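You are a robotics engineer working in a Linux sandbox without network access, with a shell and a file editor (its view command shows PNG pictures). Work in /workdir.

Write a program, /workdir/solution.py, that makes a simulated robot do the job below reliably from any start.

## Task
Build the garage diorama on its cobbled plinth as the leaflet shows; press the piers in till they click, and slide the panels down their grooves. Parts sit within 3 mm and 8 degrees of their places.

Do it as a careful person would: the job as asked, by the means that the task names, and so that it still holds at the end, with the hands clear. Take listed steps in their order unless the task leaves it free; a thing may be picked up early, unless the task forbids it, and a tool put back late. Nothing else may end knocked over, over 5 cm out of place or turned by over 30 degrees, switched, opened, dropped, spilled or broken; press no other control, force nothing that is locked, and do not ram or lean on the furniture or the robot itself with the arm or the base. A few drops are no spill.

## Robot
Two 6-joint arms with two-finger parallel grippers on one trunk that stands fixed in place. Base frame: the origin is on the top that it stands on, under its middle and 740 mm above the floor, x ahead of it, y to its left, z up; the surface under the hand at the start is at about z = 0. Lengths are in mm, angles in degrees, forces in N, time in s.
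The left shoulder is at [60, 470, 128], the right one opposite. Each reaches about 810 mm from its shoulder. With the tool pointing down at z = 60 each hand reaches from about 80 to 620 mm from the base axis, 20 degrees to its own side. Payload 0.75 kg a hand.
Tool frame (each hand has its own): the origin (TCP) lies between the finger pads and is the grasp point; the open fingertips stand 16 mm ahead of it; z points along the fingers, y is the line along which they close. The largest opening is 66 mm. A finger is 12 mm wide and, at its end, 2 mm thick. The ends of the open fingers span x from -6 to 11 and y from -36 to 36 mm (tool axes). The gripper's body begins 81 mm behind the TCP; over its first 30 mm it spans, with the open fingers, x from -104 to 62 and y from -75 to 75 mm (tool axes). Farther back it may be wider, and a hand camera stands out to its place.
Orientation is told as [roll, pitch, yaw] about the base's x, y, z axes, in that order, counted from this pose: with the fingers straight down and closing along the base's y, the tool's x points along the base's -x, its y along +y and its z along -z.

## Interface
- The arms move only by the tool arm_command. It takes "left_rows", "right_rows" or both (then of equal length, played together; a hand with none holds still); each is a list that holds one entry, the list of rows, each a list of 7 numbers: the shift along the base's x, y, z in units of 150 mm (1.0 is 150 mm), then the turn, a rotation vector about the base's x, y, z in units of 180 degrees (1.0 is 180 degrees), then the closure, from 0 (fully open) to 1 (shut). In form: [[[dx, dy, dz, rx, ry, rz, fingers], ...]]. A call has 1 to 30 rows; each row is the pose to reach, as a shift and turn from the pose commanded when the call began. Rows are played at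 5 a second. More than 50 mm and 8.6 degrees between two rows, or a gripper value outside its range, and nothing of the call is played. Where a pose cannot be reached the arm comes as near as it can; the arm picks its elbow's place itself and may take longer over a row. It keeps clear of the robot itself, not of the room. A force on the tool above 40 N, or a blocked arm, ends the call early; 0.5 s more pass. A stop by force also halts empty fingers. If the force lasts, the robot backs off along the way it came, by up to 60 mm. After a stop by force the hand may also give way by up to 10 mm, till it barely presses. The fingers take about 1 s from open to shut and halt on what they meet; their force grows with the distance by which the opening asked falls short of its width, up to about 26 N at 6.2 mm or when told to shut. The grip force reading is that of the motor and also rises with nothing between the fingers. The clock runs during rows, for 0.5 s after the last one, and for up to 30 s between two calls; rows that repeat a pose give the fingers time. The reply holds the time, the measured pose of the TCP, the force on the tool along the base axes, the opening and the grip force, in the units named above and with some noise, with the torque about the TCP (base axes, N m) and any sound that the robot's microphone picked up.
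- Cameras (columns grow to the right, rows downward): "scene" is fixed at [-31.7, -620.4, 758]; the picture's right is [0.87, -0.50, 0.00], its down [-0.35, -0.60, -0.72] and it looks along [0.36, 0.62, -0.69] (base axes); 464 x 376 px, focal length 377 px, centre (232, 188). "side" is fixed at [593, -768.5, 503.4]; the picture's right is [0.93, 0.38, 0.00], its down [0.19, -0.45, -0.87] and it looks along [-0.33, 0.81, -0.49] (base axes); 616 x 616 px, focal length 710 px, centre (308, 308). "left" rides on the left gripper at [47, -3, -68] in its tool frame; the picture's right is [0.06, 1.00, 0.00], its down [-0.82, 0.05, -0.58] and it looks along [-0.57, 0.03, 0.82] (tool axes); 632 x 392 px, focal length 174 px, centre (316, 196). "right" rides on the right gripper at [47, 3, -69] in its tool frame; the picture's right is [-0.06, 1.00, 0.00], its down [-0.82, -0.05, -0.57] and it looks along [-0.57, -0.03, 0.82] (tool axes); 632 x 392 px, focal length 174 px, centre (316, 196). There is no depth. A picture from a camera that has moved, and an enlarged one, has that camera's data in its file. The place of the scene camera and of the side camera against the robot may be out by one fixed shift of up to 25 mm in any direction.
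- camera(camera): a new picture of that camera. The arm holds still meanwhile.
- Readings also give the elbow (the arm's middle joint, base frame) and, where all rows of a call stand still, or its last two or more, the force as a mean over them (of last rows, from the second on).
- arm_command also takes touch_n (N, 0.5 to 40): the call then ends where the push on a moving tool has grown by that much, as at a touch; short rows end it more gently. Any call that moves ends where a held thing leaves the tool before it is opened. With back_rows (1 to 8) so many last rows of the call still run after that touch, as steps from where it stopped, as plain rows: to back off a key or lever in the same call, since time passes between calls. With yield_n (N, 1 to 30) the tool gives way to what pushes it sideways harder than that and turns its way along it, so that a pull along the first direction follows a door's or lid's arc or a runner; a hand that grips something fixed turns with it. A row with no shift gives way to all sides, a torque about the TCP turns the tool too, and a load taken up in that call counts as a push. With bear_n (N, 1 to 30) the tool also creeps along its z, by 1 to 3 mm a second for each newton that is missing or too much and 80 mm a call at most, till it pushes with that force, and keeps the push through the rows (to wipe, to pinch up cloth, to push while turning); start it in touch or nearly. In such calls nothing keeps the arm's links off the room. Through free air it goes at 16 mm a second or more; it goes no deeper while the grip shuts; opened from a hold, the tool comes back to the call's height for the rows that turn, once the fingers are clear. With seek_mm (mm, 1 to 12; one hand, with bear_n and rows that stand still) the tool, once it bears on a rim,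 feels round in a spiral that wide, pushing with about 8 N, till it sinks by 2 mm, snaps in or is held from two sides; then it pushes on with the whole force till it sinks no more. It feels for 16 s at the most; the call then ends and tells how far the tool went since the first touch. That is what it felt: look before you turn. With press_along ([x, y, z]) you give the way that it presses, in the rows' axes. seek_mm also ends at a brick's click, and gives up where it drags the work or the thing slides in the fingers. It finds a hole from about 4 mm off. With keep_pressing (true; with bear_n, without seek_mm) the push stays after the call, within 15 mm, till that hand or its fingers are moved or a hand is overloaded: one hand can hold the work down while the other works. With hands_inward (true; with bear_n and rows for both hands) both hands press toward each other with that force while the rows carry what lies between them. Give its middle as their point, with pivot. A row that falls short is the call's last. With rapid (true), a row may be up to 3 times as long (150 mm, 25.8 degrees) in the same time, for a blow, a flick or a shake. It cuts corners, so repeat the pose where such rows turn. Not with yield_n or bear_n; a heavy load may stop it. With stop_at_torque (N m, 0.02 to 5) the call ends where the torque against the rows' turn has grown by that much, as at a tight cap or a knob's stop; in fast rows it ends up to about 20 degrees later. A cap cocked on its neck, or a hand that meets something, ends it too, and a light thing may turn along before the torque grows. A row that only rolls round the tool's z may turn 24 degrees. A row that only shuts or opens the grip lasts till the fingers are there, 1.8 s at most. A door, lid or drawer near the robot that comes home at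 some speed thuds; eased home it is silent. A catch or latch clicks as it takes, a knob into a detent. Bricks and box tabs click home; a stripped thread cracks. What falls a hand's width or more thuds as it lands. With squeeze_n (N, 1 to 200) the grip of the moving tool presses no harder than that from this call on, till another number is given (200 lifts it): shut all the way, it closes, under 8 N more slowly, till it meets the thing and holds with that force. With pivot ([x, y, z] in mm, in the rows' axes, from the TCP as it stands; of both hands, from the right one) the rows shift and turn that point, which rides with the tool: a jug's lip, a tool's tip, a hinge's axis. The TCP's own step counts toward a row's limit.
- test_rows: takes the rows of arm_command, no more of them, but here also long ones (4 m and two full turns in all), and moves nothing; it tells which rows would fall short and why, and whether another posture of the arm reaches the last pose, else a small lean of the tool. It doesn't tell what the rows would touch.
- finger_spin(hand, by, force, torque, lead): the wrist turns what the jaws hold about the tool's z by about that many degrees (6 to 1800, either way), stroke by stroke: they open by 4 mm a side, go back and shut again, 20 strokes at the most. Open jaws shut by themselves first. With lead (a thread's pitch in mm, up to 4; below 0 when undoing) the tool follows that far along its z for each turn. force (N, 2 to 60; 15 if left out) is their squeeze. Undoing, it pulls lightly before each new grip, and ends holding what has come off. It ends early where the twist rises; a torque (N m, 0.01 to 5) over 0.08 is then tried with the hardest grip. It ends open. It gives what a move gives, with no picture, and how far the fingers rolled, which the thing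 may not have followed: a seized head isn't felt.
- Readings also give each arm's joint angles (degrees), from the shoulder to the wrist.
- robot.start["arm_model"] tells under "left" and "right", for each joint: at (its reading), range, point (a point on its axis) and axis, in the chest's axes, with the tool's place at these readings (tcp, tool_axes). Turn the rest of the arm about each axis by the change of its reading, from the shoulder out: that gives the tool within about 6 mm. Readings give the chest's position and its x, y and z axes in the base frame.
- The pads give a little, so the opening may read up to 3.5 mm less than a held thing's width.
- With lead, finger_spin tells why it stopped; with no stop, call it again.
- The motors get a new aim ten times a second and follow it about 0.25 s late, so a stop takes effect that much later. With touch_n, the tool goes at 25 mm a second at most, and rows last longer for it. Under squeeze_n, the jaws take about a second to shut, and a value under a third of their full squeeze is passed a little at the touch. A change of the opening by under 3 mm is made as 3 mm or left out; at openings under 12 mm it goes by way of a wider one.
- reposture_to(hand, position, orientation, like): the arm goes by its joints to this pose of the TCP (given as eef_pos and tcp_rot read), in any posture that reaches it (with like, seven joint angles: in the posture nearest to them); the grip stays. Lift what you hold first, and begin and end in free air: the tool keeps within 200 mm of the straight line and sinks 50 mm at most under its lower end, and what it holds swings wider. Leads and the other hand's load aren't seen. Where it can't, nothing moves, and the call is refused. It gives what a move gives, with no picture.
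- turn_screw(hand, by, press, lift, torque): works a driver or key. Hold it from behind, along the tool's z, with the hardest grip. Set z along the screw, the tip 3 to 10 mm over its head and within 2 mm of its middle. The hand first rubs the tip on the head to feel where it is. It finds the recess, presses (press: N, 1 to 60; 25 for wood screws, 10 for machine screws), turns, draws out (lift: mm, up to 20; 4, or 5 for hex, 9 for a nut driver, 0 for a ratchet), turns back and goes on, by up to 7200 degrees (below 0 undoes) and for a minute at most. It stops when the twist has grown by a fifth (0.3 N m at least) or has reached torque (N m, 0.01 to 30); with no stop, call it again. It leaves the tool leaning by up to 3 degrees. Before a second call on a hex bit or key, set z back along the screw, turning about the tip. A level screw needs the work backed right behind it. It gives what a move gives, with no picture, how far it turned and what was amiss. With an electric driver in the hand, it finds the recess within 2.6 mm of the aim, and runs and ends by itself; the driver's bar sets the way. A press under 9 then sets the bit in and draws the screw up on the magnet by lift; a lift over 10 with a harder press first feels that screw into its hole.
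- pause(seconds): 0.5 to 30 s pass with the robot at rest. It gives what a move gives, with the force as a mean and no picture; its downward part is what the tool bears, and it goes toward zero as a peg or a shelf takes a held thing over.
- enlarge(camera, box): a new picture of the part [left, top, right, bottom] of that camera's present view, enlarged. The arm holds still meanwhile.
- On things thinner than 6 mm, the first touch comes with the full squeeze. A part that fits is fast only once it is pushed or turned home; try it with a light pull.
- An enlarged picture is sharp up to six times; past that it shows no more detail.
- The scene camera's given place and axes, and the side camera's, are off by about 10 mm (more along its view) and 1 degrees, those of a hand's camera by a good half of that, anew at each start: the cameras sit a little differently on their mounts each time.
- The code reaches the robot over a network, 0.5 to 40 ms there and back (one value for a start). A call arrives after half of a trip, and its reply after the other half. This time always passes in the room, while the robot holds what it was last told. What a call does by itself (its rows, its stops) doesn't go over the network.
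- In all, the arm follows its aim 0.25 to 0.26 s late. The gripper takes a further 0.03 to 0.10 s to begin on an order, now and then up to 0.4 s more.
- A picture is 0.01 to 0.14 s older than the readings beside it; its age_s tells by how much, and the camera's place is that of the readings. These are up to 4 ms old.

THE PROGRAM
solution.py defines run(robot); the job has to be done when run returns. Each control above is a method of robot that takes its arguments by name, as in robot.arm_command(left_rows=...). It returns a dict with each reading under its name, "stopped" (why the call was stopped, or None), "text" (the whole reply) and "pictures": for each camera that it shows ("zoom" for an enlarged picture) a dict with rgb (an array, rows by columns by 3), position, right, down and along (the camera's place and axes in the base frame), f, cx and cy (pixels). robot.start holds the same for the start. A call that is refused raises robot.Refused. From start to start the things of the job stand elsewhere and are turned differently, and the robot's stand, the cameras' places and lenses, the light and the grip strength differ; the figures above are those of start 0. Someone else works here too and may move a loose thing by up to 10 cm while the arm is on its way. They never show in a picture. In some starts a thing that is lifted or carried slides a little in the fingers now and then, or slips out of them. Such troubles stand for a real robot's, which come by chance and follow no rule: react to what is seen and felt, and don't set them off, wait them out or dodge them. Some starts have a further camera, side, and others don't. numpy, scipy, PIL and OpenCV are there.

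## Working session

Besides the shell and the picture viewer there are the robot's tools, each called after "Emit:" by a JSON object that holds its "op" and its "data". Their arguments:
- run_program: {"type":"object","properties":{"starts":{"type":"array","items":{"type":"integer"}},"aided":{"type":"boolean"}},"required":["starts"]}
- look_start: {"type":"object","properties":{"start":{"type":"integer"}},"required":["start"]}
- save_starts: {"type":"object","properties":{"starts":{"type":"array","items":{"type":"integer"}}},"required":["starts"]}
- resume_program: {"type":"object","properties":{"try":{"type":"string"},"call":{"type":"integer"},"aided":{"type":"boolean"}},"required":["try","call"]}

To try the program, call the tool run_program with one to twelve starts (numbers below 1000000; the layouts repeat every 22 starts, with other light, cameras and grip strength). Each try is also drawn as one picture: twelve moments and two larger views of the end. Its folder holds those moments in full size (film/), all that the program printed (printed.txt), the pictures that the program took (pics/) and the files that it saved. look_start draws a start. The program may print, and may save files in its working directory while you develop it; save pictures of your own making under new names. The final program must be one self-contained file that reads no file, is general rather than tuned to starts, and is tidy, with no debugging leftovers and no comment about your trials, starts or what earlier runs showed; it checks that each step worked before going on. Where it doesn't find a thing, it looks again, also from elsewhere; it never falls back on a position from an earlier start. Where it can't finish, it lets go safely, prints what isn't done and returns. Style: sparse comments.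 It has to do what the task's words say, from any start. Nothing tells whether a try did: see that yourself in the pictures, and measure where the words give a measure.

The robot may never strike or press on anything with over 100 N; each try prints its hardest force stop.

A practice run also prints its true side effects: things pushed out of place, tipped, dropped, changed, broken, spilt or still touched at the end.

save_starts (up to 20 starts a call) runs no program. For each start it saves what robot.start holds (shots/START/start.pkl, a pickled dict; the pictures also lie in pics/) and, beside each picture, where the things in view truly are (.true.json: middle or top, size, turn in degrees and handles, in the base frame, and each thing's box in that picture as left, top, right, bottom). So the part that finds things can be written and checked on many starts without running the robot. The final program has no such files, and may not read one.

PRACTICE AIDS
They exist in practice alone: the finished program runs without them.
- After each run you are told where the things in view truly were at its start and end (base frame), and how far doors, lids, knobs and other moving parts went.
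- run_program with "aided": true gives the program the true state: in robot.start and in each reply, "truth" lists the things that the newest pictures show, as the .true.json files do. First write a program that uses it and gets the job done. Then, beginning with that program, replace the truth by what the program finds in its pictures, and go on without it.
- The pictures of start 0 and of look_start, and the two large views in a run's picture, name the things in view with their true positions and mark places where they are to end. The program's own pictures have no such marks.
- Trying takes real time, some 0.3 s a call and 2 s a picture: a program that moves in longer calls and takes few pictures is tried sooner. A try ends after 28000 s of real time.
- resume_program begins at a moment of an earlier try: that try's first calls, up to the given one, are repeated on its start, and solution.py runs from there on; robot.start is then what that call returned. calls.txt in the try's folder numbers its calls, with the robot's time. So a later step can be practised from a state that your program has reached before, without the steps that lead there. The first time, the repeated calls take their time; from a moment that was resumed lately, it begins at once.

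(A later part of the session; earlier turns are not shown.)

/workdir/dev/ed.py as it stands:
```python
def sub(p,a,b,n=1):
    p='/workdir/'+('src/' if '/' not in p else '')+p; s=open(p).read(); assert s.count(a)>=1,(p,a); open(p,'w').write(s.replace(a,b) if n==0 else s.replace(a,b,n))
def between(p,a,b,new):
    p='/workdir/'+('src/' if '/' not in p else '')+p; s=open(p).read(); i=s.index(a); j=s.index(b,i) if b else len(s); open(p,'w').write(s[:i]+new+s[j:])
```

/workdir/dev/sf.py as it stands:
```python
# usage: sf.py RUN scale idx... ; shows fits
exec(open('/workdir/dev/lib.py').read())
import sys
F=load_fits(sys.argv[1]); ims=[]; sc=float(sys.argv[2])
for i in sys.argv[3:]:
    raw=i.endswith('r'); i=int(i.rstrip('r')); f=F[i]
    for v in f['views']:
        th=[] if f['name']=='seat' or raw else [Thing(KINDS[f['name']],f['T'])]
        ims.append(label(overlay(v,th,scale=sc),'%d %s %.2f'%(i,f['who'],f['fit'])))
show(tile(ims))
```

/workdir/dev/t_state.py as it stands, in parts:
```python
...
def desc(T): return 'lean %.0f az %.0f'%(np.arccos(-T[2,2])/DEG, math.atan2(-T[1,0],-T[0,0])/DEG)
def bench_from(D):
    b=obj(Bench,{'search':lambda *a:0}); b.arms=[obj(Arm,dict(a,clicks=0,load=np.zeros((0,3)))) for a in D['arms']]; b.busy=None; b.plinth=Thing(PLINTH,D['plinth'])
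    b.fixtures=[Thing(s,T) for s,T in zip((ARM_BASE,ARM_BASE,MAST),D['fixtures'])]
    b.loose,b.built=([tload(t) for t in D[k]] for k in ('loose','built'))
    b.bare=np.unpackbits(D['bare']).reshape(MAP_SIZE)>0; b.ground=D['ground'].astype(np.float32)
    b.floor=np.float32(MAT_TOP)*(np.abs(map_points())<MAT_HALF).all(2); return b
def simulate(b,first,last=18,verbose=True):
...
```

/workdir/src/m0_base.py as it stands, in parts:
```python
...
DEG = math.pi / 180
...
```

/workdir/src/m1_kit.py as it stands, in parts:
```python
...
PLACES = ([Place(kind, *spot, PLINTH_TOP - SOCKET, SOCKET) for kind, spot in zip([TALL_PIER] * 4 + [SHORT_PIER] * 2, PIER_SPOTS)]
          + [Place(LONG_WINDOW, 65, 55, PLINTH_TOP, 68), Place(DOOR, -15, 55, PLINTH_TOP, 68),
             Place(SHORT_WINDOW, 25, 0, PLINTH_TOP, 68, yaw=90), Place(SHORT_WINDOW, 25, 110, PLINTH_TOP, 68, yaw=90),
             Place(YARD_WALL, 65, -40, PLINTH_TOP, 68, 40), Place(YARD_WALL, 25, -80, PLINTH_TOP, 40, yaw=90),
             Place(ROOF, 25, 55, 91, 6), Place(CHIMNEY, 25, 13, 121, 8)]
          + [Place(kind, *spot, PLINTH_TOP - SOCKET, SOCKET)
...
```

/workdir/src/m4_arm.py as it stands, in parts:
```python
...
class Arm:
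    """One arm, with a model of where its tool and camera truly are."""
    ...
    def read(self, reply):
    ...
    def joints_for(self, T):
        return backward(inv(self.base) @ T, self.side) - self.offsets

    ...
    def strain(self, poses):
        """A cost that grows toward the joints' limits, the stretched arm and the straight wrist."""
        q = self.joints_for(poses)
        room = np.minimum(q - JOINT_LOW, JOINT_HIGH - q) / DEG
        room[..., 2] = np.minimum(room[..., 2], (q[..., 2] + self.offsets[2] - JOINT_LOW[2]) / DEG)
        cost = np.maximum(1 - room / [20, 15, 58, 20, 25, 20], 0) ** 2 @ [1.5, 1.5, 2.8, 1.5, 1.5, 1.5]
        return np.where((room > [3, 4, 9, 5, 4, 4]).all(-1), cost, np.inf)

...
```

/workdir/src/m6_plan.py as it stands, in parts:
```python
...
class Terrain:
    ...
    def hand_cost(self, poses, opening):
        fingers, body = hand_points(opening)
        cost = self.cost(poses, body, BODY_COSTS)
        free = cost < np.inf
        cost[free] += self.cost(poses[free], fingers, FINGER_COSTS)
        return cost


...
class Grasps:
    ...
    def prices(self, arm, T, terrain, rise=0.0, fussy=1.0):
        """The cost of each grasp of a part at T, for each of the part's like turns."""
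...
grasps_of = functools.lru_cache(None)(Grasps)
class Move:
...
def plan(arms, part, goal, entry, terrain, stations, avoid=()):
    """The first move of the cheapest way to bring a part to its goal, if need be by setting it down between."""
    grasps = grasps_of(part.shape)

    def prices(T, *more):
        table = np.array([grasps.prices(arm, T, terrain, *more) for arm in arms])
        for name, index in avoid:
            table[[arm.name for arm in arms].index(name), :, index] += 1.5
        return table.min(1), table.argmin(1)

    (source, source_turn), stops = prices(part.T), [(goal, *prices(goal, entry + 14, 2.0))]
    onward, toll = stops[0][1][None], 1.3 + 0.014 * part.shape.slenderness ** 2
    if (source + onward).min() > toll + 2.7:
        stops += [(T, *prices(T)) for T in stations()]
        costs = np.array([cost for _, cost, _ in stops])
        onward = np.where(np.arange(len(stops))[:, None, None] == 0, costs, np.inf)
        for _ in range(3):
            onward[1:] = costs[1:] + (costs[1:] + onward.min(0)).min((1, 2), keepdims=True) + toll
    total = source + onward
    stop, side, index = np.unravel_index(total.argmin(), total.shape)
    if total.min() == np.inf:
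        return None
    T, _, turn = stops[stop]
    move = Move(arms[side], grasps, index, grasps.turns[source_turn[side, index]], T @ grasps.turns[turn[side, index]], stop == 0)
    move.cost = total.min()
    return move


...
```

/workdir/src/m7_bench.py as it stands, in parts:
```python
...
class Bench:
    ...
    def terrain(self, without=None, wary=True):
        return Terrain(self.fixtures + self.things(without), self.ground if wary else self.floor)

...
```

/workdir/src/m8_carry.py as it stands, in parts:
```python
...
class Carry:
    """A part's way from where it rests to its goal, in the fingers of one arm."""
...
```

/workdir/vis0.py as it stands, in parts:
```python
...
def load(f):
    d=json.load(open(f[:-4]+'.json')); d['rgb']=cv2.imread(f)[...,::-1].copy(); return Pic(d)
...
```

```bash
cd /workdir && cat > /tmp/a.py <<'E'
import sys; sys.argv=['x']
exec(open('/workdir/dev/t_state.py').read().split("if __name__")[0])
for run in ('023_start0','023_start1','023_start3'):
    b=bench_from(pickle.load(open('/workdir/runs/%s/states.pkl'%run,'rb'))[0]); simulate(b,0,11,False)
    place=PLACES[11]; part=[p for p in b.loose if p.shape is place.kind][0]; G=grasps_of(part.shape); ter=b.terrain(part); goal=b.plinth.T@place.T
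    for arm in b.arms:
        c=G.prices(arm,goal,ter,54,2.0); 
        for k in np.argsort(c.ravel())[:3]:
            t,i=np.unravel_index(k,c.shape); T=goal@G.turns[t]@G.poses[i]
            print(arm.name,'%.2f'%c[t,i],desc(T),'q',(arm.joints_for(T)/DEG).round(),'off3 %.1f'%(arm.offsets[2]/DEG),'strain %.2f'%arm.strain(T),'hand',ter.hand_cost(T[None],17))
E
python3 /tmp/a.py
```

```text
left 4.06 lean 40 az -0 q [ 68.  57.  38. -40.  70.  77.] off3 -0.1 strain 1.28 hand [0.4]
left inf lean 60 az -0 q [45. nan nan nan nan nan] off3 -0.1 strain inf hand [inf]
left inf lean 55 az -0 q [46. nan nan nan nan nan] off3 -0.1 strain inf hand [inf]
right 0.23 lean 15 az -0 q [ 52.  36.  69. -14.  67.  51.] off3 -0.1 strain 0.02 hand [0.]
right 0.26 lean 20 az -0 q [ 54.  34.  74. -19.  62.  55.] off3 -0.1 strain 0.00 hand [0.]
right 0.28 lean 10 az -0 q [51. 38. 65. -9. 72. 47.] off3 -0.1 strain 0.07 hand [0.]
left 3.81 lean 40 az -0 q [ 66.  56.  39. -35.  71.  74.] off3 0.2 strain 1.16 hand [0.4]
left inf lean 60 az -0 q [43. nan nan nan nan nan] off3 0.2 strain inf hand [inf]
left inf lean 55 az -0 q [44. nan nan nan nan nan] off3 0.2 strain inf hand [inf]
right 0.24 lean 15 az -0 q [ 51.  36.  69. -11.  68.  58.] off3 -0.3 strain 0.02 hand [0.]
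right 0.26 lean 20 az -0 q [ 53.  34.  73. -16.  63.  62.] off3 -0.3 strain 0.00 hand [0.]
right 0.31 lean 10 az -0 q [49. 38. 64. -6. 73. 54.] off3 -0.3 strain 0.09 hand [0.]
left 3.60 lean 40 az -0 q [ 66.  55.  41. -36.  70.  76.] off3 -0.2 strain 1.05 hand [0.4]
left inf lean 60 az -0 q [43. nan nan nan nan nan] off3 -0.2 strain inf hand [inf]
left inf lean 55 az -0 q [44. nan nan nan nan nan] off3 -0.2 strain inf hand [inf]
right 0.21 lean 15 az -0 q [ 52.  35.  71. -12.  65.  55.] off3 -0.4 strain 0.01 hand [0.]
right 0.25 lean 20 az -0 q [ 54.  33.  75. -18.  60.  60.] off3 -0.4 strain 0.00 hand [0.]
right 0.25 lean 10 az -0 q [51. 37. 66. -7. 70. 51.] off3 -0.4 strain 0.05 hand [0.]
```

```bash
cd /workdir && python3 - <<'E'
exec(open('dev/ed.py').read())
sub('m6_plan.py','1.3 + 0.014 * part.shape.slenderness ** 2','2 + 0.012 * part.shape.slenderness ** 2')
sub('m6_plan.py','> toll + 2.7:','> toll + 0.5:')
E
./build.sh dev/trace.py; for r in 023_start0 023_start1 023_start3; do python3 dev/t_state.py $r 0 | grep -A1 "station" | cut -c1-130; done
```

```text
1924 solution.py
yard panel   left  cost 4.3 [-40. 235.  24.] lean 5 az 90 | lean 5 az 0 | station at [-120.    0.    5.] up [0. 0. 1.] (0.4s) 
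yard panel   right cost 1.2 [-120.    0.   23.] lean 30 az -0 | lean 30 az 90 | goal at [110. -40.  29.] up [ 0. -0.  1.] (0.1s) 
yard panel   left  cost 3.6 [-40. 355.  24.] lean 10 az 90 | lean 10 az -90 | station at [-150.  -15.    5.] up [0. 0. 1.] (0.4s) 
yard panel   right cost 0.3 [-150.  -15.   23.] lean 15 az 90 | lean 15 az -0 | goal at [ 70. -80.  29.] up [ 0. -0.  1.] (0.1s) 
yard panel   left  cost 4.3 [-39. 235.  24.] lean 5 az 90 | lean 5 az 0 | station at [-120.    0.    5.] up [0. 0. 1.] (0.4s) 
yard panel   right cost 1.3 [-120.    0.   23.] lean 30 az -0 | lean 30 az 90 | goal at [110. -40.  29.] up [ 0. -0.  1.] (0.1s) 
yard panel   left  cost 3.6 [-40. 355.  24.] lean 5 az 90 | lean 5 az -90 | station at [-150.  -15.    5.] up [0. 0. 1.] (0.3s) 
yard panel   right cost 0.3 [-150.  -15.   23.] lean 15 az 90 | lean 15 az -0 | goal at [ 70. -80.  29.] up [ 0. -0.  1.] (0.1s) 
short pier   left  cost 7.2 [-100.  177.   13.] lean 5 az -163 | lean 5 az -0 | station at [-60.   0.  13.] up [-1.  0.  0.] (0.7s
short pier   right cost 3.8 [-84.   0.  13.] lean 25 az 180 | lean 65 az 90 | goal at [110. -80.  21.] up [-0.  0.  1.] (0.7s) 
--
yard panel   left  cost 4.2 [-40. 235.  24.] lean 5 az 90 | lean 5 az 0 | station at [-120.    0.    5.] up [0. 0. 1.] (0.4s) 
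yard panel   right cost 1.2 [-120.    0.   23.] lean 30 az -0 | lean 30 az 90 | goal at [110. -40.  29.] up [-0.  0.  1.] (0.1s) 
yard panel   left  cost 3.6 [-40. 355.  23.] lean 5 az 90 | lean 5 az -90 | station at [-150.  -15.    5.] up [0. 0. 1.] (0.4s) 
yard panel   right cost 0.3 [-150.  -15.   23.] lean 15 az 90 | lean 15 az -0 | goal at [ 70. -80.  29.] up [-0.  0.  1.] (0.1s) 
```

Emit:
{"op": "run_program", "data": {"starts": [111,113,117,118]}}

```text
start 111: the program ran to its end; ended at 173 s after 95 calls; force stops 0; side effects: none; picture: runs/026_start111/film.png
truly, at the start (base frame, mm): long window panel middle [475.0, 370.0, 39.0], turned -90.0 degrees; garage door panel middle [400.0, 370.0, 39.0], turned -90.0 degrees; short window panel middle [475.0, 243.0, 39.0], turned -90.0 degrees; short window panel middle [400.0, 243.0, 39.0], turned -90.0 degrees; low yard panel middle [315.0, 370.0, 23.0], turned -90.0 degrees; low yard panel middle [315.0, 250.0, 23.0], turned -90.0 degrees; slate roof middle [430.0, -348.0, 28.0], turned -107.0 degrees; brick chimney middle [382.0, -214.0, 22.0], turned -49.0 degrees; petrol dispenser middle [325.0, -275.0, 36.0], turned -90.0 degrees; street lantern post middle [325.0, -345.0, 58.0], turned -90.0 degrees; blue oil drum middle [135.0, -29.0, 13.0], turned -103.0 degrees; blue oil drum middle [140.0, -100.0, 13.0], turned -92.0 degrees; tall brick pier middle [243.0, 155.0, 43.0], turned -90.0 degrees; tall brick pier middle [243.0, 99.0, 43.0], turned -90.0 degrees; tall brick pier middle [243.0, 43.0, 43.0], turned -90.0 degrees; tall brick pier middle [243.0, -13.0, 43.0], turned -90.0 degrees
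truly, at the end (base frame, mm): long window panel middle [475.0, 370.0, 39.0], turned -90.0 degrees; garage door panel middle [400.0, 370.0, 39.0], turned -90.0 degrees; short window panel middle [475.0, 243.0, 39.0], turned -90.0 degrees; short window panel middle [400.0, 243.0, 39.0], turned -90.0 degrees; low yard panel middle [315.0, 370.0, 23.0], turned -90.0 degrees; low yard panel middle [315.0, 250.0, 23.0], turned -90.0 degrees; slate roof middle [430.0, -348.0, 28.0], turned -107.0 degrees; brick chimney middle [382.0, -214.0, 22.0], turned -49.0 degrees; petrol dispenser middle [325.0, -275.0, 36.0], turned -90.0 degrees; street lantern post middle [325.0, -345.0, 58.0], turned -90.0 degrees; blue oil drum middle [135.0, -29.0, 13.0], turned -103.0 degrees; blue oil drum middle [140.0, -100.0, 13.0], turned -92.0 degrees; tall brick pier middle [243.0, 155.0, 43.0], turned -90.0 degrees; tall brick pier middle [243.0, 99.0, 43.0], turned -90.0 degrees; tall brick pier middle [243.0, 43.0, 43.0], turned -90.0 degrees; tall brick pier middle [243.0, -13.0, 43.0], turned -90.0 degrees
Stopped, as the right arm finds no free way.
Not done: tall pier, tall pier, tall pier, tall pier, short pier, short pier, long window panel, door panel, short window panel, short window panel, yard panel, yard panel, roof, chimney, drum, drum, pump, lantern.
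 | calls 95 t 172.8 real 129

start 113: the program ran to its end; ended at 1154 s after 890 calls; force stops 0; side effects: none; picture: runs/026_start113/film.png
truly, at the start (base frame, mm): long window panel middle [475.0, 370.0, 39.0], turned -90.0 degrees; garage door panel middle [400.0, 370.0, 39.0], turned -90.0 degrees; short window panel middle [475.0, 243.0, 39.0], turned -90.0 degrees; short window panel middle [400.0, 243.0, 39.0], turned -90.0 degrees; low yard panel middle [315.0, 370.0, 23.0], turned -90.0 degrees; low yard panel middle [315.0, 250.0, 23.0], turned -90.0 degrees; slate roof middle [448.0, -381.0, 28.0], turned 31.0 degrees; brick chimney middle [321.0, -433.0, 7.0], turned 105.0 degrees; petrol dispenser middle [325.0, -275.0, 36.0], turned -90.0 degrees; street lantern post middle [325.0, -345.0, 58.0], turned -90.0 degrees; blue oil drum middle [211.0, -108.0, 18.0], turned 155.0 degrees; blue oil drum middle [228.0, -273.0, 18.0], turned -132.0 degrees; tall brick pier middle [243.0, 155.0, 43.0], turned -90.0 degrees; tall brick pier middle [243.0, 99.0, 43.0], turned -90.0 degrees; tall brick pier middle [243.0, 43.0, 43.0], turned -90.0 degrees; tall brick pier middle [243.0, -13.0, 43.0], turned -90.0 degrees
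truly, at the end (base frame, mm): long window panel middle [467.0, 70.0, 63.0], turned 90.0 degrees; garage door panel middle [387.0, 70.0, 63.0], turned 90.0 degrees; short window panel middle [427.0, 124.0, 63.0], turned -180.0 degrees; short window panel middle [427.0, 14.0, 63.0], turned 0.0 degrees; low yard panel middle [426.0, -65.0, 47.0], turned 0.0 degrees; low yard panel middle [467.0, -25.0, 47.0], turned -90.0 degrees; slate roof middle [428.0, 70.0, 114.0], turned -90.0 degrees; brick chimney middle [428.0, 28.0, 140.0], turned -90.0 degrees; petrol dispenser middle [342.0, 27.0, 52.0], turned 90.0 degrees; street lantern post middle [340.0, 137.0, 74.0], turned 169.0 degrees; blue oil drum middle [424.0, -25.0, 34.0], turned 52.0 degrees; blue oil drum middle [346.0, -97.0, 34.0], turned 14.0 degrees; tall brick pier middle [387.0, 124.0, 59.0], turned 0.0 degrees; tall brick pier middle [467.0, 124.0, 59.0], turned 90.0 degrees; tall brick pier middle [467.0, 14.0, 59.0], turned -180.0 degrees; tall brick pier middle [387.0, 15.0, 59.0], turned -90.0 degrees
The diorama is built.
S 0:i 1:i 2:.i 3:i 4:.*i 5:i 6:i 7:i 8:i 9:ipp 10:.*ii 11:.*i 12:i 13:.*Pippppppp 14:i 15:i 16:i 17:iii.ii..i.i.i | calls 890 t 1153.7 real 1335

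start 117: the program ran to its end; ended at 634 s after 448 calls; force stops 6, the hardest at 44 N; side effects: none; picture: runs/026_start117/film.png
truly, at the start (base frame, mm): long window panel middle [475.0, 370.0, 39.0], turned -90.0 degrees; garage door panel middle [400.0, 370.0, 39.0], turned -90.0 degrees; short window panel middle [475.0, 243.0, 39.0], turned -90.0 degrees; short window panel middle [400.0, 243.0, 39.0], turned -90.0 degrees; low yard panel middle [315.0, 370.0, 23.0], turned -90.0 degrees; low yard panel middle [315.0, 250.0, 23.0], turned -90.0 degrees; slate roof middle [430.0, -368.0, 28.0], turned 22.0 degrees; brick chimney middle [368.0, -217.0, 22.0], turned 12.0 degrees; petrol dispenser middle [325.0, -275.0, 36.0], turned -90.0 degrees; street lantern post middle [325.0, -345.0, 58.0], turned -90.0 degrees; blue oil drum middle [166.0, -89.0, 8.0], turned 83.0 degrees; blue oil drum middle [283.0, -103.0, 18.0], turned 148.0 degrees; tall brick pier middle [243.0, 155.0, 43.0], turned -90.0 degrees; tall brick pier middle [243.0, 99.0, 43.0], turned -90.0 degrees; tall brick pier middle [243.0, 43.0, 43.0], turned -90.0 degrees; tall brick pier middle [243.0, -13.0, 43.0], turned -90.0 degrees
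truly, at the end (base frame, mm): long window panel middle [465.0, 70.0, 63.0], turned 90.0 degrees; garage door panel middle [385.0, 70.0, 63.0], turned 90.0 degrees; short window panel middle [425.0, 125.0, 63.0], turned 0.0 degrees; short window panel middle [425.0, 15.0, 63.0], turned 0.0 degrees; low yard panel middle [315.0, 370.0, 23.0], turned -90.0 degrees; low yard panel middle [231.0, 10.0, 13.0], turned 4.0 degrees; slate roof middle [430.0, -368.0, 28.0], turned 22.0 degrees; brick chimney middle [368.0, -217.0, 22.0], turned 12.0 degrees; petrol dispenser middle [325.0, -275.0, 36.0], turned -90.0 degrees; street lantern post middle [325.0, -345.0, 58.0], turned -90.0 degrees; blue oil drum middle [166.0, -89.0, 8.0], turned 83.0 degrees; blue oil drum middle [283.0, -103.0, 18.0], turned 148.0 degrees; tall brick pier middle [385.0, 125.0, 59.0], turned -90.0 degrees; tall brick pier middle [465.0, 125.0, 59.0], turned 91.0 degrees; tall brick pier middle [385.0, 15.0, 59.0], turned 179.0 degrees; tall brick pier middle [465.0, 15.0, 59.0], turned 180.0 degrees
Starting the step again, as the yard panel has moved.
Stopped, as no yard panel is within reach.
Not done: yard panel, yard panel, roof, chimney, drum, drum, pump, lantern.
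S 0:i 1:i 2:i 3:i 4:.*i 5:.*i 6:i 7:.i 8:i 9:i 10:.*GS | calls 448 t 634.0 real 689

start 118: the program ran to its end; ended at 1055 s after 899 calls; force stops 0; side effects: none; picture: runs/026_start118/film.png
truly, at the start (base frame, mm): long window panel middle [475.0, 370.0, 39.0], turned -90.0 degrees; garage door panel middle [400.0, 370.0, 39.0], turned -90.0 degrees; short window panel middle [475.0, 243.0, 39.0], turned -90.0 degrees; short window panel middle [400.0, 243.0, 39.0], turned -90.0 degrees; low yard panel middle [315.0, 370.0, 23.0], turned -90.0 degrees; low yard panel middle [315.0, 250.0, 23.0], turned -90.0 degrees; slate roof middle [535.0, -314.0, 27.0], turned -34.0 degrees; brick chimney middle [320.0, -238.0, 22.0], turned 100.0 degrees; petrol dispenser middle [325.0, -275.0, 36.0], turned -90.0 degrees; street lantern post middle [325.0, -345.0, 58.0], turned -90.0 degrees; blue oil drum middle [109.0, -299.0, 13.0], turned -108.0 degrees; blue oil drum middle [209.0, -280.0, 18.0], turned -108.0 degrees; tall brick pier middle [243.0, 155.0, 43.0], turned -90.0 degrees; tall brick pier middle [243.0, 99.0, 43.0], turned -90.0 degrees; tall brick pier middle [243.0, 43.0, 43.0], turned -90.0 degrees; tall brick pier middle [243.0, -13.0, 43.0], turned -90.0 degrees
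truly, at the end (base frame, mm): long window panel middle [465.0, 70.0, 63.0], turned 90.0 degrees; garage door panel middle [385.0, 70.0, 63.0], turned 90.0 degrees; short window panel middle [425.0, 125.0, 63.0], turned 179.0 degrees; short window panel middle [425.0, 15.0, 63.0], turned 0.0 degrees; low yard panel middle [425.0, -65.0, 47.0], turned 0.0 degrees; low yard panel middle [465.0, -25.0, 47.0], turned -90.0 degrees; slate roof middle [425.0, 70.0, 114.0], turned -90.0 degrees; brick chimney middle [425.0, 28.0, 140.0], turned -90.0 degrees; petrol dispenser middle [340.0, 28.0, 52.0], turned 90.0 degrees; street lantern post middle [338.0, 137.0, 74.0], turned 171.0 degrees; blue oil drum middle [344.0, -96.0, 34.0], turned -132.0 degrees; blue oil drum middle [422.0, -25.0, 34.0], turned 46.0 degrees; tall brick pier middle [385.0, 126.0, 59.0], turned -90.0 degrees; tall brick pier middle [465.0, 125.0, 59.0], turned 90.0 degrees; tall brick pier middle [465.0, 15.0, 59.0], turned 0.0 degrees; tall brick pier middle [385.0, 15.0, 59.0], turned -90.0 degrees
The diorama is built.
S 0:i 1:i 2:i 3:i 4:.i.i...ii..i......i 5:i 6:i 7:i 8:i 9:i 10:.*ii 11:.*ipp 12:.*i 13:i 14:i 15:..........i 16:.i 17:i | calls 899 t 1055.0 real 1246
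```

```bash
cd /workdir && ls runs | tail -5; cat runs/026_start111/trace.txt | tail -8 | cut -c1-200; echo; sed -n '/step 10/,$p' runs/026_start117/trace.txt | cut -c1-170 | head -60
```

```text
025_start0
026_start111
026_start113
026_start117
026_start118
  94  169.5    TROUBLE in search the right arm finds no free way

 390  533.3 ==== step 10 yard panel
 390  533.3 MOVE yard panel left cost 4.2 [-40. 235.  24.] lean 0 az -90 -> [-120.    0.    5.] lean 0 az -0 STATION 
 392  539.1    fit#111 approach 0.46 [-0.36  0.4   0.01 -0.15 -0.02 -0.14]
 393  540.5         settle True 0 [ 0.07  1.03  0.3  -0.15 -0.04 -0.27] q3 119
 396  543.1    fit#112 measure 0.34 [-0.22  0.25  0.17  0.02 -0.12  0.29]
 396  543.1    fit#113 measure 0.32 [-0.49  0.22 -4.02  0.01 -8.52  0.23]
 396  543.1    fit#114 measure 0.34 [ 0.02  0.06 -0.21  0.01 -0.11  0.09]
 396  543.1    fit#115 measure 0.35 [ 1.41  0.25 -2.19  0.02 -2.94  0.24]
 396  543.1    fit#116 measure 0.37 [ 0.01  0.06 -0.05  0.01 -0.03 -0.03]
 396  543.1    fit#117 measure 0.40 [ -5.69   0.22  -2.84   0.02 -12.91   0.23]
 396  543.1    fit#118 measure 0.40 [ 0.    0.21 -0.1   0.03 -0.03  0.27]
 396  543.1    fit#119 measure 0.39 [ 0.98  0.18 -0.83 -0.01 -3.43  0.29]
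 396  543.1    fit#120 measure 0.48 [ 0.03  0.18 -0.07  0.01 -0.08  0.15]
 396  543.1    fit#121 measure 0.15 [-1.26  0.16 -1.52  0.03  1.56  0.04]
 396  543.1    fit#122 measure 0.14 [-0.02  0.05 -0.02  0.03  0.03  0.  ]
 396  543.1    took w 2.9 [ -9.71   0.36  -3.49   0.1  -28.55   0.43]
 398  548.1    fit#123 measure 0.34 [ 0.03 -0.02  0.01 -0.    0.   -0.05]
 398  548.1    fit#124 measure 0.32 [-0.01 -0.04 -0.01 -0.   -0.14 -0.04]
 398  548.1    fit#125 measure 0.33 [ 0.   -0.02 -0.   -0.   -0.    0.01]
 405  554.5    !! stopped (left hand): the force on the tool passed its limit at 42 N (the readings are from after the stop); the commanded pose is now the measured one 
 406  555.7    !! stopped (left hand): the force on the tool passed its limit at 40 N (the readings are from after the stop); the commanded pose is now the measured one 
 409  558.3    !! stopped (left hand): the force on the tool passed its limit at 44 N (the readings are from after the stop); the commanded pose is now the measured one 
 410  559.5    !! stopped (left hand): the force on the tool passed its limit at 43 N (the readings are from after the stop); the commanded pose is now the measured one 
 411  560.6    !! stopped (left hand): the force on the tool passed its limit at 43 N (the readings are from after the stop); the commanded pose is now the measured one 
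 411  560.6         settle False 12 [ -3.52   7.21 -17.19   1.06   1.85  -2.32] q3 63
 415  565.2    !! stopped in row 3 (left hand): the force on the tool passed its limit at 40 N (the readings are from after the stop); the commanded pose is now the measu
 418  568.3    touch False aim [0. 0. 0.] off [-12.13  -5.41  18.78  -2.69   0.9    4.03] Fz 10 calls 19
 422  572.1    fit#126 confirm 0.07 [ 0.25  1.96  0.05 -0.16  0.04 -1.3 ]
 422  572.1    fit#127 confirm 0.07 [ 0.57  1.64  0.02 -0.14  0.08 -1.24]
 422  572.1    fit#128 confirm 0.06 [-0.31  1.39  0.09 -0.08 -0.05 -0.89]
 428  583.1    fit#129 confirm 0.18 [-4.23 -0.62 -1.3   0.94  0.03  2.75]
 428  583.1    fit#130 confirm 0.13 [-4.26 -0.49 -0.32  0.02 -0.02  0.27]
 428  583.1    fit#131 confirm 0.13 [-4.37  0.82 -0.63 -0.02 -0.23  0.58]
 428  583.1 MOVE yard panel right cost 1.1 [-124.   -1.   23.] lean 30 az -0 -> [110. -39.  29.] lean 30 az 90 goal 
 431  593.5    fit#132 approach 0.16 [ 1.33 -0.11  0.1   0.02  0.04  0.52]
 431  593.5    TROUBLE in approach the yard panel has moved
 431  593.5    GIVE BACK False
 447  627.7 searched [-280. -151.   26.  154.] 6 views; missing []
 447  627.7       roof [  75.1 -382.4   29.2] up [-0. -0.  1.] yaw 112 fit 0.49
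 447  627.7       drum [ -71.8 -117.6   18.2] up [-0.01 -0.    1.  ] yaw 0 fit 0.66
 447  627.7       chimney [  13.1 -231.7   21.9] up [-0.01 -0.    1.  ] yaw 103 fit 0.63
 447  627.7       drum [-188.  -103.2    8.3] up [-1.    0.09  0.03] yaw 170 fit 0.58
 447  627.7       pump [ -29.5 -289.6   36.7] up [-0.  0.  1.] yaw 180 fit 0.49
 447  627.7       lantern [ -29.9 -359.4   58.5] up [ 0. -0.  1.] yaw 7 fit 0.52
 447  627.7       yard panel [-40.3 112.5  20.3] up [0.1  0.02 0.99] yaw -3 fit 0.26
 447  627.7       yard panel [-45.  -65.7  20.9] up [-0.1   0.04  0.99] yaw -2 fit 0.23
 447  627.7    TROUBLE in choose no yard panel is within reach
```

View /workdir/runs/026_start117/film.png

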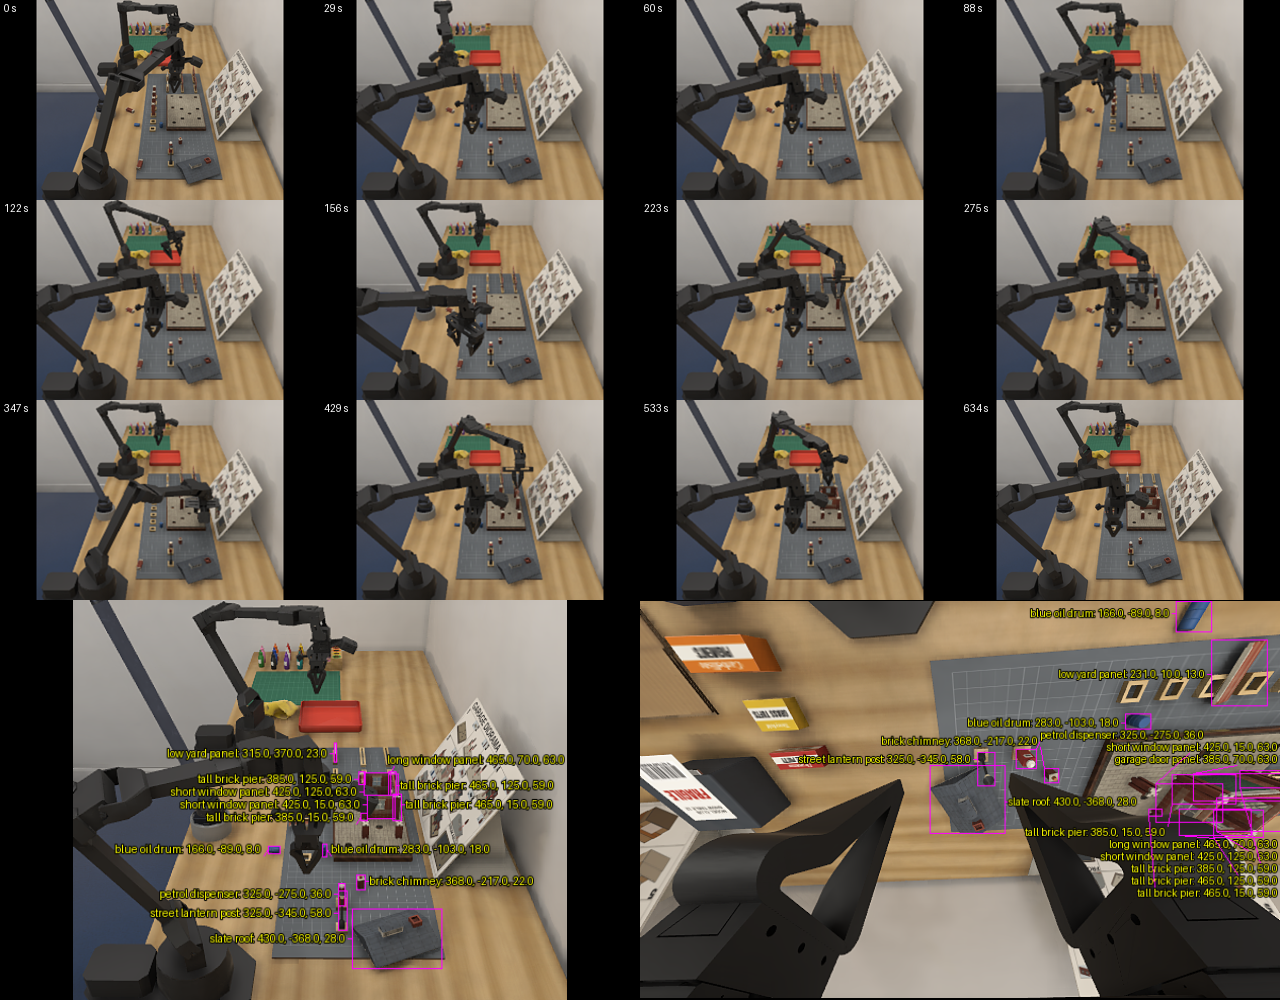

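```bash
cd /workdir && python3 dev/sf.py 026_start117 0.8 112r 112 120 123r
```

```text
(no output)
```

View /workdir/v/a.png

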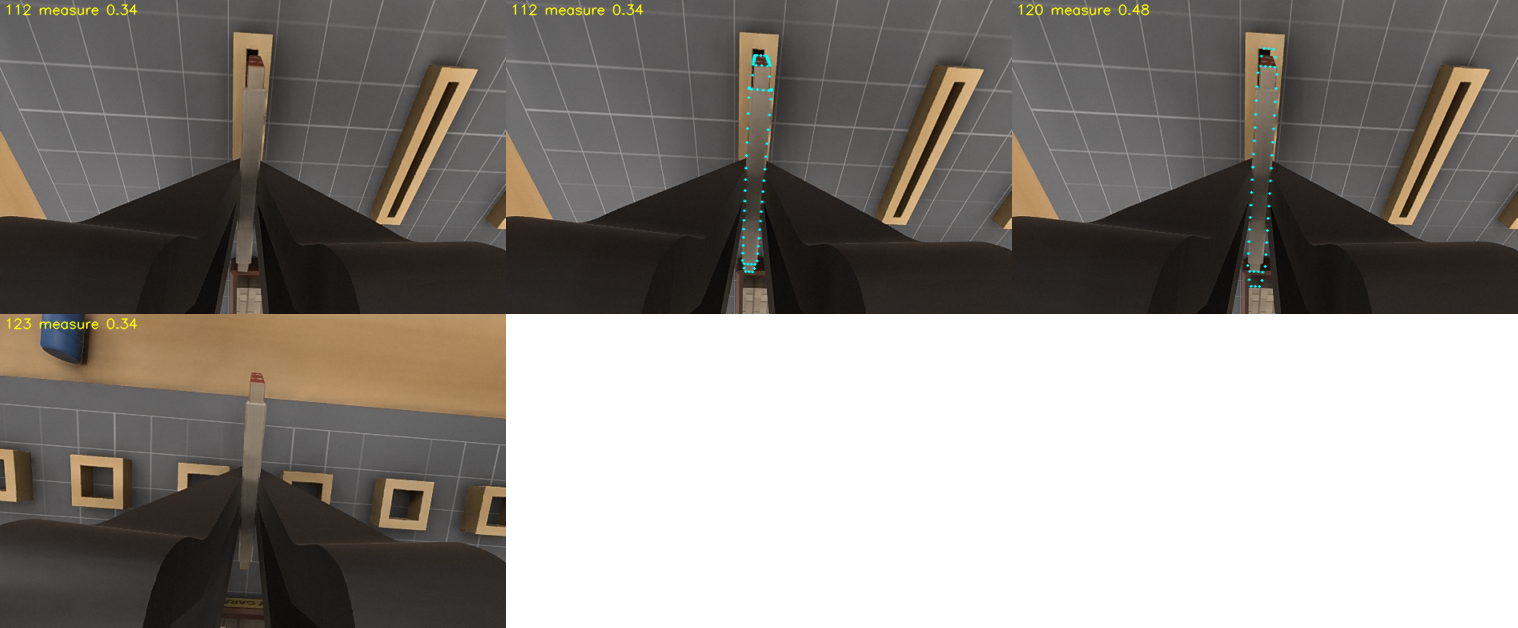

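```bash
cd /workdir && sed -n '/step 4/,/step 5/p' runs/026_start118/trace.txt | grep -v "measure 0\.\|settle True" | cut -c1-150 | head -48; sed -n '/step 4/,/step 5/p' runs/026_start118/trace.txt | grep "measure 0\." | head -8| cut -c1-150; echo; sed -n '/step 15/,/step 16/p' runs/026_start118/trace.txt | grep -v "settle True" | cut -c1-150 | head -24
```

```text
 201  302.8 ==== step 4 short pier
 201  302.8 MOVE short pier right cost 3.1 [-170. -167.   12.] lean 41 az -158 -> [110. -80.  21.] lean 40 az -90 goal 
 206  319.7    fit#40 approach 0.66 [ 0.16 -0.32 -0.16 -0.54 -0.86 -0.22]
 206  319.7    fit#41 approach 0.34 [ 0.7  -0.63 -3.09 -2.41 -3.51 -0.75]
 210  323.8    took w 15.1 [-0.36 -0.07  0.08 -0.01  0.27  0.03]
 215  335.0    fit#46 track 0.70 [ 0.5  -0.14 -0.05  0.01  0.06  0.02]
 222  341.5    touch False aim [0. 0. 0.] off [ 1.05  1.1   0.18  0.57 -0.07  0.3 ] Fz 8 calls 6
 230  347.3    touch True aim [-0.4  -0.14  0.09] off [-0.96  0.02 -4.89  0.01  0.56  0.16] Fz 2 calls 6
 239  354.2    touch False aim [ 0.12 -0.07 -0.32] off [-0.11  0.86 -1.32  0.25  0.3  -0.97] Fz 6 calls 6
 247  361.0    touch True aim [-0.04 -0.39 -0.23] off [-0.86 -0.33 -5.31 -0.15  0.31  0.12] Fz 1 calls 6
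 257  369.0    touch False aim [ 0.57 -0.45  0.02] off [ 1.01 -0.29 -1.19 -0.04  0.14  0.21] Fz 10 calls 7
 261  370.1    fit#88 track 0.72 [-0.78 -0.31 -0.07 -0.02  0.06 -0.11]
 265  374.0    touch False aim [-0.11 -0.92  0.16] off [-0.47 -1.63 -1.1  -0.15  0.3   0.33] Fz 9 calls 4
 275  381.9    touch False aim [-0.23  0.34  0.15] off [ 0.29  0.94 -1.75  0.14  0.28 -0.32] Fz 6 calls 8
 289  393.4    touch True aim [ 1.75 -0.2  -0.08] off [-0.15  0.1  -7.31 -0.33  0.77 -0.08] Fz 2 calls 12
 298  400.8    touch True aim [-0.41  1.62  0.34] off [-0.29  2.06 -2.5   0.24  0.22  0.76] Fz 10 calls 6
 307  407.7    touch False aim [ 1.75 -0.2  -0.08] off [ 2.21  0.13 -1.14  0.01  0.29 -0.  ] Fz 8 calls 6
 311  408.9    fit#130 track 0.72 [-0.23 -0.37  0.05  0.01  0.05 -0.13]
 315  412.9    touch False aim [-0.58 -1.24  0.21] off [-0.11 -1.43 -1.04  0.16  0.29  0.02] Fz 8 calls 4
 324  420.0    touch True aim [-1.83  0.9   0.36] off [-0.48  0.06 -6.07 -0.17  0.29  1.42] Fz 2 calls 7
 333  426.9    touch False aim [-1.83  0.9   0.36] off [-0.22  1.35 -1.63  0.08  0.27 -0.23] Fz 9 calls 6
 347  437.8    touch False aim [-1.82  0.83  0.65] off [-0.62  0.23 -1.66  0.04  0.12 -0.28] Fz 8 calls 12
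 353  442.6    touch False aim [-1.83  0.9   0.36] off [-0.51  1.04 -1.45  0.03  0.08  1.13] Fz 7 calls 4
 357  443.7    fit#143 track 0.70 [-0.31  0.06  0.16  0.    0.05 -0.04]
 363  449.1    touch False aim [ 1.75 -0.2  -0.08] off [ 1.75  0.25 -0.58 -0.01  0.13  0.14] Fz 8 calls 6
 370  455.0    touch False aim [ 0.21  5.35 -0.7 ] off [-0.13  6.86 -1.36  0.36  0.6  -1.6 ] Fz 7 calls 5
 377  460.7    touch False aim [-1.67 -0.4   0.33] off [-1.89 -0.46 -1.44 -0.08  0.44  0.04] Fz 7 calls 5
 382  464.4    touch True aim [ 1.75 -0.2  -0.08] off [-0.34 -0.29 -5.41 -0.41  0.63  0.17] Fz 3 calls 3
 386  467.0    !!  heard: snap
 386  467.0    slide True [-0.27  0.31 -1.35  0.21  0.18  0.03] F [0.9 1.  9.9] unlatched -1
 391  470.1    fit#158 track 0.71 [-0.01 -0.24  0.24  0.06  0.08  0.03]
 391  470.1    fit#159 confirm 0.41 [-0.1   0.14  0.08 -0.19 -0.01  0.03]
 391  470.1    fit#160 confirm 0.53 [ 0.09 -0.33 -0.26 -0.38 -0.02 -0.29]
 391  470.1    fit#161 confirm 0.46 [-0.11 -0.68 -0.05 -0.37 -0.06 -0.04]
 397  481.0    fit#162 confirm 0.55 [ 0.1   0.33 -0.29  0.11 -0.21 -0.27]
 397  481.0    fit#163 confirm 0.50 [-0.04  0.39 -4.07  0.23 -0.15 -0.26]
 397  481.0    fit#164 confirm 0.22 [-0.61  0.27  0.1  -0.05  1.44 -0.25]
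 397  481.0 ==== step 5 short pier
 210  323.8    fit#42 measure 0.54 [-0.1  -0.07  0.07 -0.01  0.08  0.03]
 213  335.0    fit#43 measure 0.42 [ 0.12  0.03  0.13  0.   -0.03 -0.  ]
 213  335.0    fit#44 measure 0.46 [-0.59  0.03  1.01  0.   -0.23 -0.01]
 213  335.0    fit#45 measure 0.45 [-0.03  0.02  0.04  0.   -0.03 -0.01]
 224  342.4    fit#47 measure 0.45 [-0.22  0.   -0.16 -0.   -0.53  0.03]
 224  342.4    fit#48 measure 0.47 [-0.64 -0.01  0.35 -0.01 -0.69  0.05]
 224  342.4    fit#49 measure 0.46 [-0.01 -0.02  0.02 -0.01 -0.02  0.05]
 231  347.3    fit#50 measure 0.31 [-0.09 -0.02 -0.04  0.   -0.01 -0.03]

 747  904.6 ==== step 15 drum
 747  904.6 MOVE drum right cost 1.4 [-246. -314.   13.] lean 13 az -155 -> [ -10. -112.   21.] lean 12 az 180 goal 
 750  912.4    fit#308 approach 0.40 [-0.11 -0.07  0.02  0.06 -0.03 -0.57]
 754  916.5    fit#309 measure 0.24 [-0.    0.11  0.    0.01  0.14 -0.02]
 754  916.5    fit#310 measure 0.26 [ 0.13  0.09  0.09  0.01  0.8  -0.02]
 754  916.5    fit#311 measure 0.24 [ 0.01  0.03 -0.01  0.01  0.02 -0.02]
 754  916.5    fit#312 measure 0.33 [-2.17  0.04  1.03  0.   -2.35  0.  ]
 754  916.5    fit#313 measure 0.34 [-0.03 -0.01  0.07  0.01 -0.02 -0.  ]
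 754  916.5    fit#314 measure 0.23 [-2.96  0.08  1.28  0.01 -9.85 -0.02]
 754  916.5    fit#315 measure 0.22 [-0.09  0.02  0.01  0.01 -0.17 -0.02]
 754  916.5    fit#316 measure 0.31 [ 2.31  0.11 -0.5  -0.01  7.28 -0.01]
 754  916.5    fit#317 measure 0.32 [-0.12  0.11  0.02 -0.01  0.02  0.  ]
 754  916.5    fit#318 measure 0.09 [-1.31  0.01  0.18 -0.   -2.19  0.  ]
 754  916.5    fit#319 measure 0.08 [-0.03  0.   -0.   -0.   -0.03  0.  ]
 754  916.5    took w 15.1 [ -5.83   0.04   1.49   0.01 -14.5    0.  ]
 756  920.2    fit#320 measure 0.26 [0.09 0.01 0.07 0.01 0.05 0.  ]
 756  920.2    fit#321 measure 0.27 [ 0.84  0.04  0.08 -0.    1.97  0.  ]
 756  920.2    fit#322 measure 0.27 [-0.01  0.    0.02  0.01  0.01  0.01]
 758  920.2    fit#323 track 0.59 [-0.15 -0.01  0.09  0.01  0.07 -0.11]
 763  925.3    touch False aim [0. 0. 0.] off [-0.25  0.33 -1.59 -0.27 -0.32 -0.09] Fz 10 calls 4
 765  926.4    fit#324 measure 0.24 [ 0.19 -0.09  0.12  0.   -0.02  0.01]
 765  926.4    fit#325 measure 0.26 [ 0.44 -0.07 -0.5   0.01 -1.15  0.  ]
 765  926.4    fit#326 measure 0.26 [ 0.01 -0.06 -0.04  0.01  0.01 -0.  ]
 769  930.4    touch False aim [ 0.41 -0.14  0.11] off [-0.02  0.68 -2.    0.01 -0.11 -0.11] Fz 11 calls 4
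```

```bash
cd /workdir && sed -n '/step 13/,/step 14/p' runs/026_start113/trace.txt | grep -v "measure 0\.\|settle True" | cut -c1-150 | head -44;  echo; sed -n '/step 17/,$p' runs/026_start113/trace.txt | grep -v "settle True" | cut -c1-150 | head -36
```

```text
 557  762.8 ==== step 13 chimney
 557  762.8 MOVE chimney right cost 8.3 [ -33. -448.    7.] lean 7 az -75 -> [  15. -405.   12.] lean 10 az -0 STATION 
 559  769.9    fit#160 approach 0.58 [-0.07 -0.04 -0.09 -0.09 -0.04  0.46]
 559  769.9    fit#161 approach 0.26 [-0.65  2.72 -1.66  0.14 -0.01  0.32]
 563  774.0    took w 13.4 [-0.12  0.01 -0.44 -0.   -0.07  0.07]
 569  782.2    touch False aim [0. 0. 0.] off [-1.06 -0.64 -0.52  0.84  0.82 -0.07] Fz 20 calls 3
 573  785.3    fit#164 confirm 0.65 [-0.05 -0.65 -0.83 -0.01 -1.19 -0.38]
 573  785.3    fit#165 confirm 0.52 [-1.17 -0.71 -1.43 -0.02 -0.03 -0.36]
 573  785.3    fit#166 confirm 0.33 [-2.93 -0.53 -0.88 -0.32  0.45 -0.63]
 573  785.3 MOVE chimney right cost 4.4 [  32. -406.   12.] lean 18 az 0 -> [ 72.  12. 121.] lean 73 az 90 goal 
 575  786.9    fit#167 approach 0.66 [-0.21  0.11 -0.14 -0.09 -0.21 -0.33]
 575  786.9    fit#168 approach 0.19 [-0.82 -0.04 -0.   -0.01 -0.01 -0.35]
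 579  791.0    took w 13.7 [ 0.77 -0.16 -0.28  0.01 -0.07 -0.63]
 584  799.0    fit#171 track 0.00 [-0. -0.  0.  0.  0.  0.]
 584  799.0    fit#172 sight_seat 0.57 [ 0.09 -1.06  0.95 -0.06  0.    0.09]
 600  831.1    PLINTH AGAIN [-0.45  0.75 -0.   -0.   -0.   -0.09]
 605  846.9    fit#174 track 0.00 [ 0. -0.  0.  0.  0.  0.]
 605  846.9    fit#175 sight_seat 0.58 [-0.71 -0.41  1.1  -0.05  0.03  0.14]
 610  851.6    !!  heard: pop, pop
 610  851.6    touch True aim [0. 0. 0.] off [-0.3   0.63 -4.95  0.4  -0.03 -0.08] Fz 1 calls 4
 612  852.9    slide True [-0.4   0.35  1.24 -0.02  0.06 -0.16] F [0.2 0.5 5.2] unlatched 2
 617  856.2    fit#179 track 0.00 [ 0. -0.  0.  0.  0.  0.]
 617  856.2    fit#180 confirm 0.64 [ 1.02  0.38  2.1  -0.21  0.01  0.15]
 617  856.2    fit#181 confirm 0.65 [ 0.97  0.21 -1.77 -0.24  0.11  0.12]
 617  856.2    fit#182 confirm 0.18 [ 1.02  0.06 -0.14 -0.05 -0.09  0.14]
 622  864.8    !!  heard: snap
 623  866.5    press [ 72.  -7. 122.] 2 -> 1
 630  873.6    press [ 72.  -7. 122.] 1 -> 1
 638  891.2    press [ 72. 117. 122.] 1 -> 1
 645  898.3    press [ 72. 117. 122.] 1 -> 1
 653  914.5    press [112. -80.  69.] 1 -> 1
 661  926.2    press [ 32. -80.  69.] 1 -> 1
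 668  937.8    !!  heard: snap
 669  939.8    press [ 72.  -7. 122.] 1 -> 0
 669  939.8 ==== step 14 drum

 739 1023.2 ==== step 17 lantern
 739 1023.2 MOVE lantern right cost 1.9 [ -30. -360.   58.] lean 43 az 142 -> [-15. 122.  21.] lean 43 az 45 goal 
 742 1031.2    fit#220 approach 0.48 [ 1.23 -0.8  -0.05 -0.15 -0.42  0.02]
 746 1036.3    fit#221 measure 0.42 [-1.1   0.18  0.39 -0.03 -0.45  0.15]
 746 1036.3    fit#222 measure 0.43 [-1.41  0.19  0.94 -0.03 -3.58  0.13]
 746 1036.3    fit#223 measure 0.44 [-0.01  0.02 -0.   -0.   -0.1   0.02]
 746 1036.3    took w 3.4 [-2.19  0.18 -0.84 -0.03 -0.51  0.15]
 749 1044.4    fit#224 measure 0.46 [ 0.42  0.17 -0.1  -0.04  0.4   0.14]
 751 1044.4    fit#225 track 0.74 [-0.11 -0.65  0.02  0.01 -0.   -0.1 ]
 762 1053.5    touch True aim [0. 0. 0.] off [-0.09  0.2  -3.49  0.26  0.2  -0.35] Fz 2 calls 10
 763 1053.5    fit#226 measure 0.35 [ 0.36 -0.   -0.16 -0.01  0.36  0.03]
 763 1053.5    fit#227 measure 0.39 [ 2.56  0.03  0.2  -0.01  5.55  0.05]
 763 1053.5    fit#228 measure 0.42 [-0.04  0.02  0.02 -0.01  0.05  0.06]
 765 1054.7    fit#229 measure 0.29 [-0.07 -0.06 -0.01  0.01 -0.05 -0.04]
 765 1054.7    fit#230 measure 0.36 [-2.43 -0.02  4.46 -0.01 -4.74  0.03]
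 765 1054.7    fit#231 measure 0.38 [-0.02  0.01  0.1  -0.01 -0.09  0.07]
 769 1058.3    touch True aim [-0.56 -0.25 -0.35] off [ 0.25  0.57 -2.81  0.24 -0.22  0.44] Fz 3 calls 4
 770 1058.3    fit#232 measure 0.34 [ 0.   -0.09 -0.03  0.01  0.   -0.04]
 770 1058.3    fit#233 measure 0.35 [ 0.92 -0.14 -1.71  0.02  1.66 -0.09]
 770 1058.3    fit#234 measure 0.40 [ 0.08 -0.03 -0.15 -0.    0.08  0.  ]
 774 1061.8    slide False [ 0.61 -0.35  5.16 -0.38 -0.2   0.05] F [ 2.9 11.7 15.5] unlatched 0
 776 1063.2    fit#235 measure 0.41 [-0.29 -0.07  0.21  0.01 -0.36 -0.02]
 779 1065.8    touch True aim [-0.58 -0.42  0.44] off [-1.35 -0.37 -3.01  0.05  0.21 -0.19] Fz 3 calls 3
 780 1065.8    fit#236 measure 0.35 [-0.04  0.29 -0.07 -0.04 -0.01  0.05]
 780 1065.8    fit#237 measure 0.47 [ 0.06  0.44 -4.97 -0.06  0.25  0.2 ]
 780 1065.8    fit#238 measure 0.48 [ 0.03  0.07 -0.04 -0.01 -0.04  0.03]
 782 1066.9    fit#239 measure 0.45 [ 0.14 -0.18  0.01  0.03  0.12 -0.1 ]
 789 1072.9    touch False aim [ 0.6  -0.43 -0.15] off [ 2.32 -1.86  0.57 -0.32 -0.07 -0.33] Fz 5 calls 7
 791 1073.8    fit#240 measure 0.45 [-0.09 -0.29 -0.01  0.06 -0.09 -0.2 ]
 794 1076.4    touch True aim [ 0.6  -0.43 -0.15] off [-0.24 -0.1  -4.75  0.16  0.13 -1.33] Fz 3 calls 3
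 795 1076.4    fit#241 measure 0.36 [-0.02  0.23 -0.09 -0.06  0.02  0.2 ]
 795 1076.4    fit#242 measure 0.41 [ 3.36  0.25 -1.56 -0.02  6.26  0.11]
 795 1076.4    fit#243 measure 0.43 [ 0.01  0.03 -0.04 -0.    0.03  0.01]
 797 1077.7    fit#244 measure 0.30 [ 0.29 -0.3  -0.23  0.04  0.33 -0.11]
 797 1077.7    fit#245 measure 0.29 [ 0.38 -0.36 -2.25  0.03 -1.22 -0.11]
 797 1077.7    fit#246 measure 0.33 [-0.01 -0.09 -0.04 -0.02 -0.03  0.14]
```

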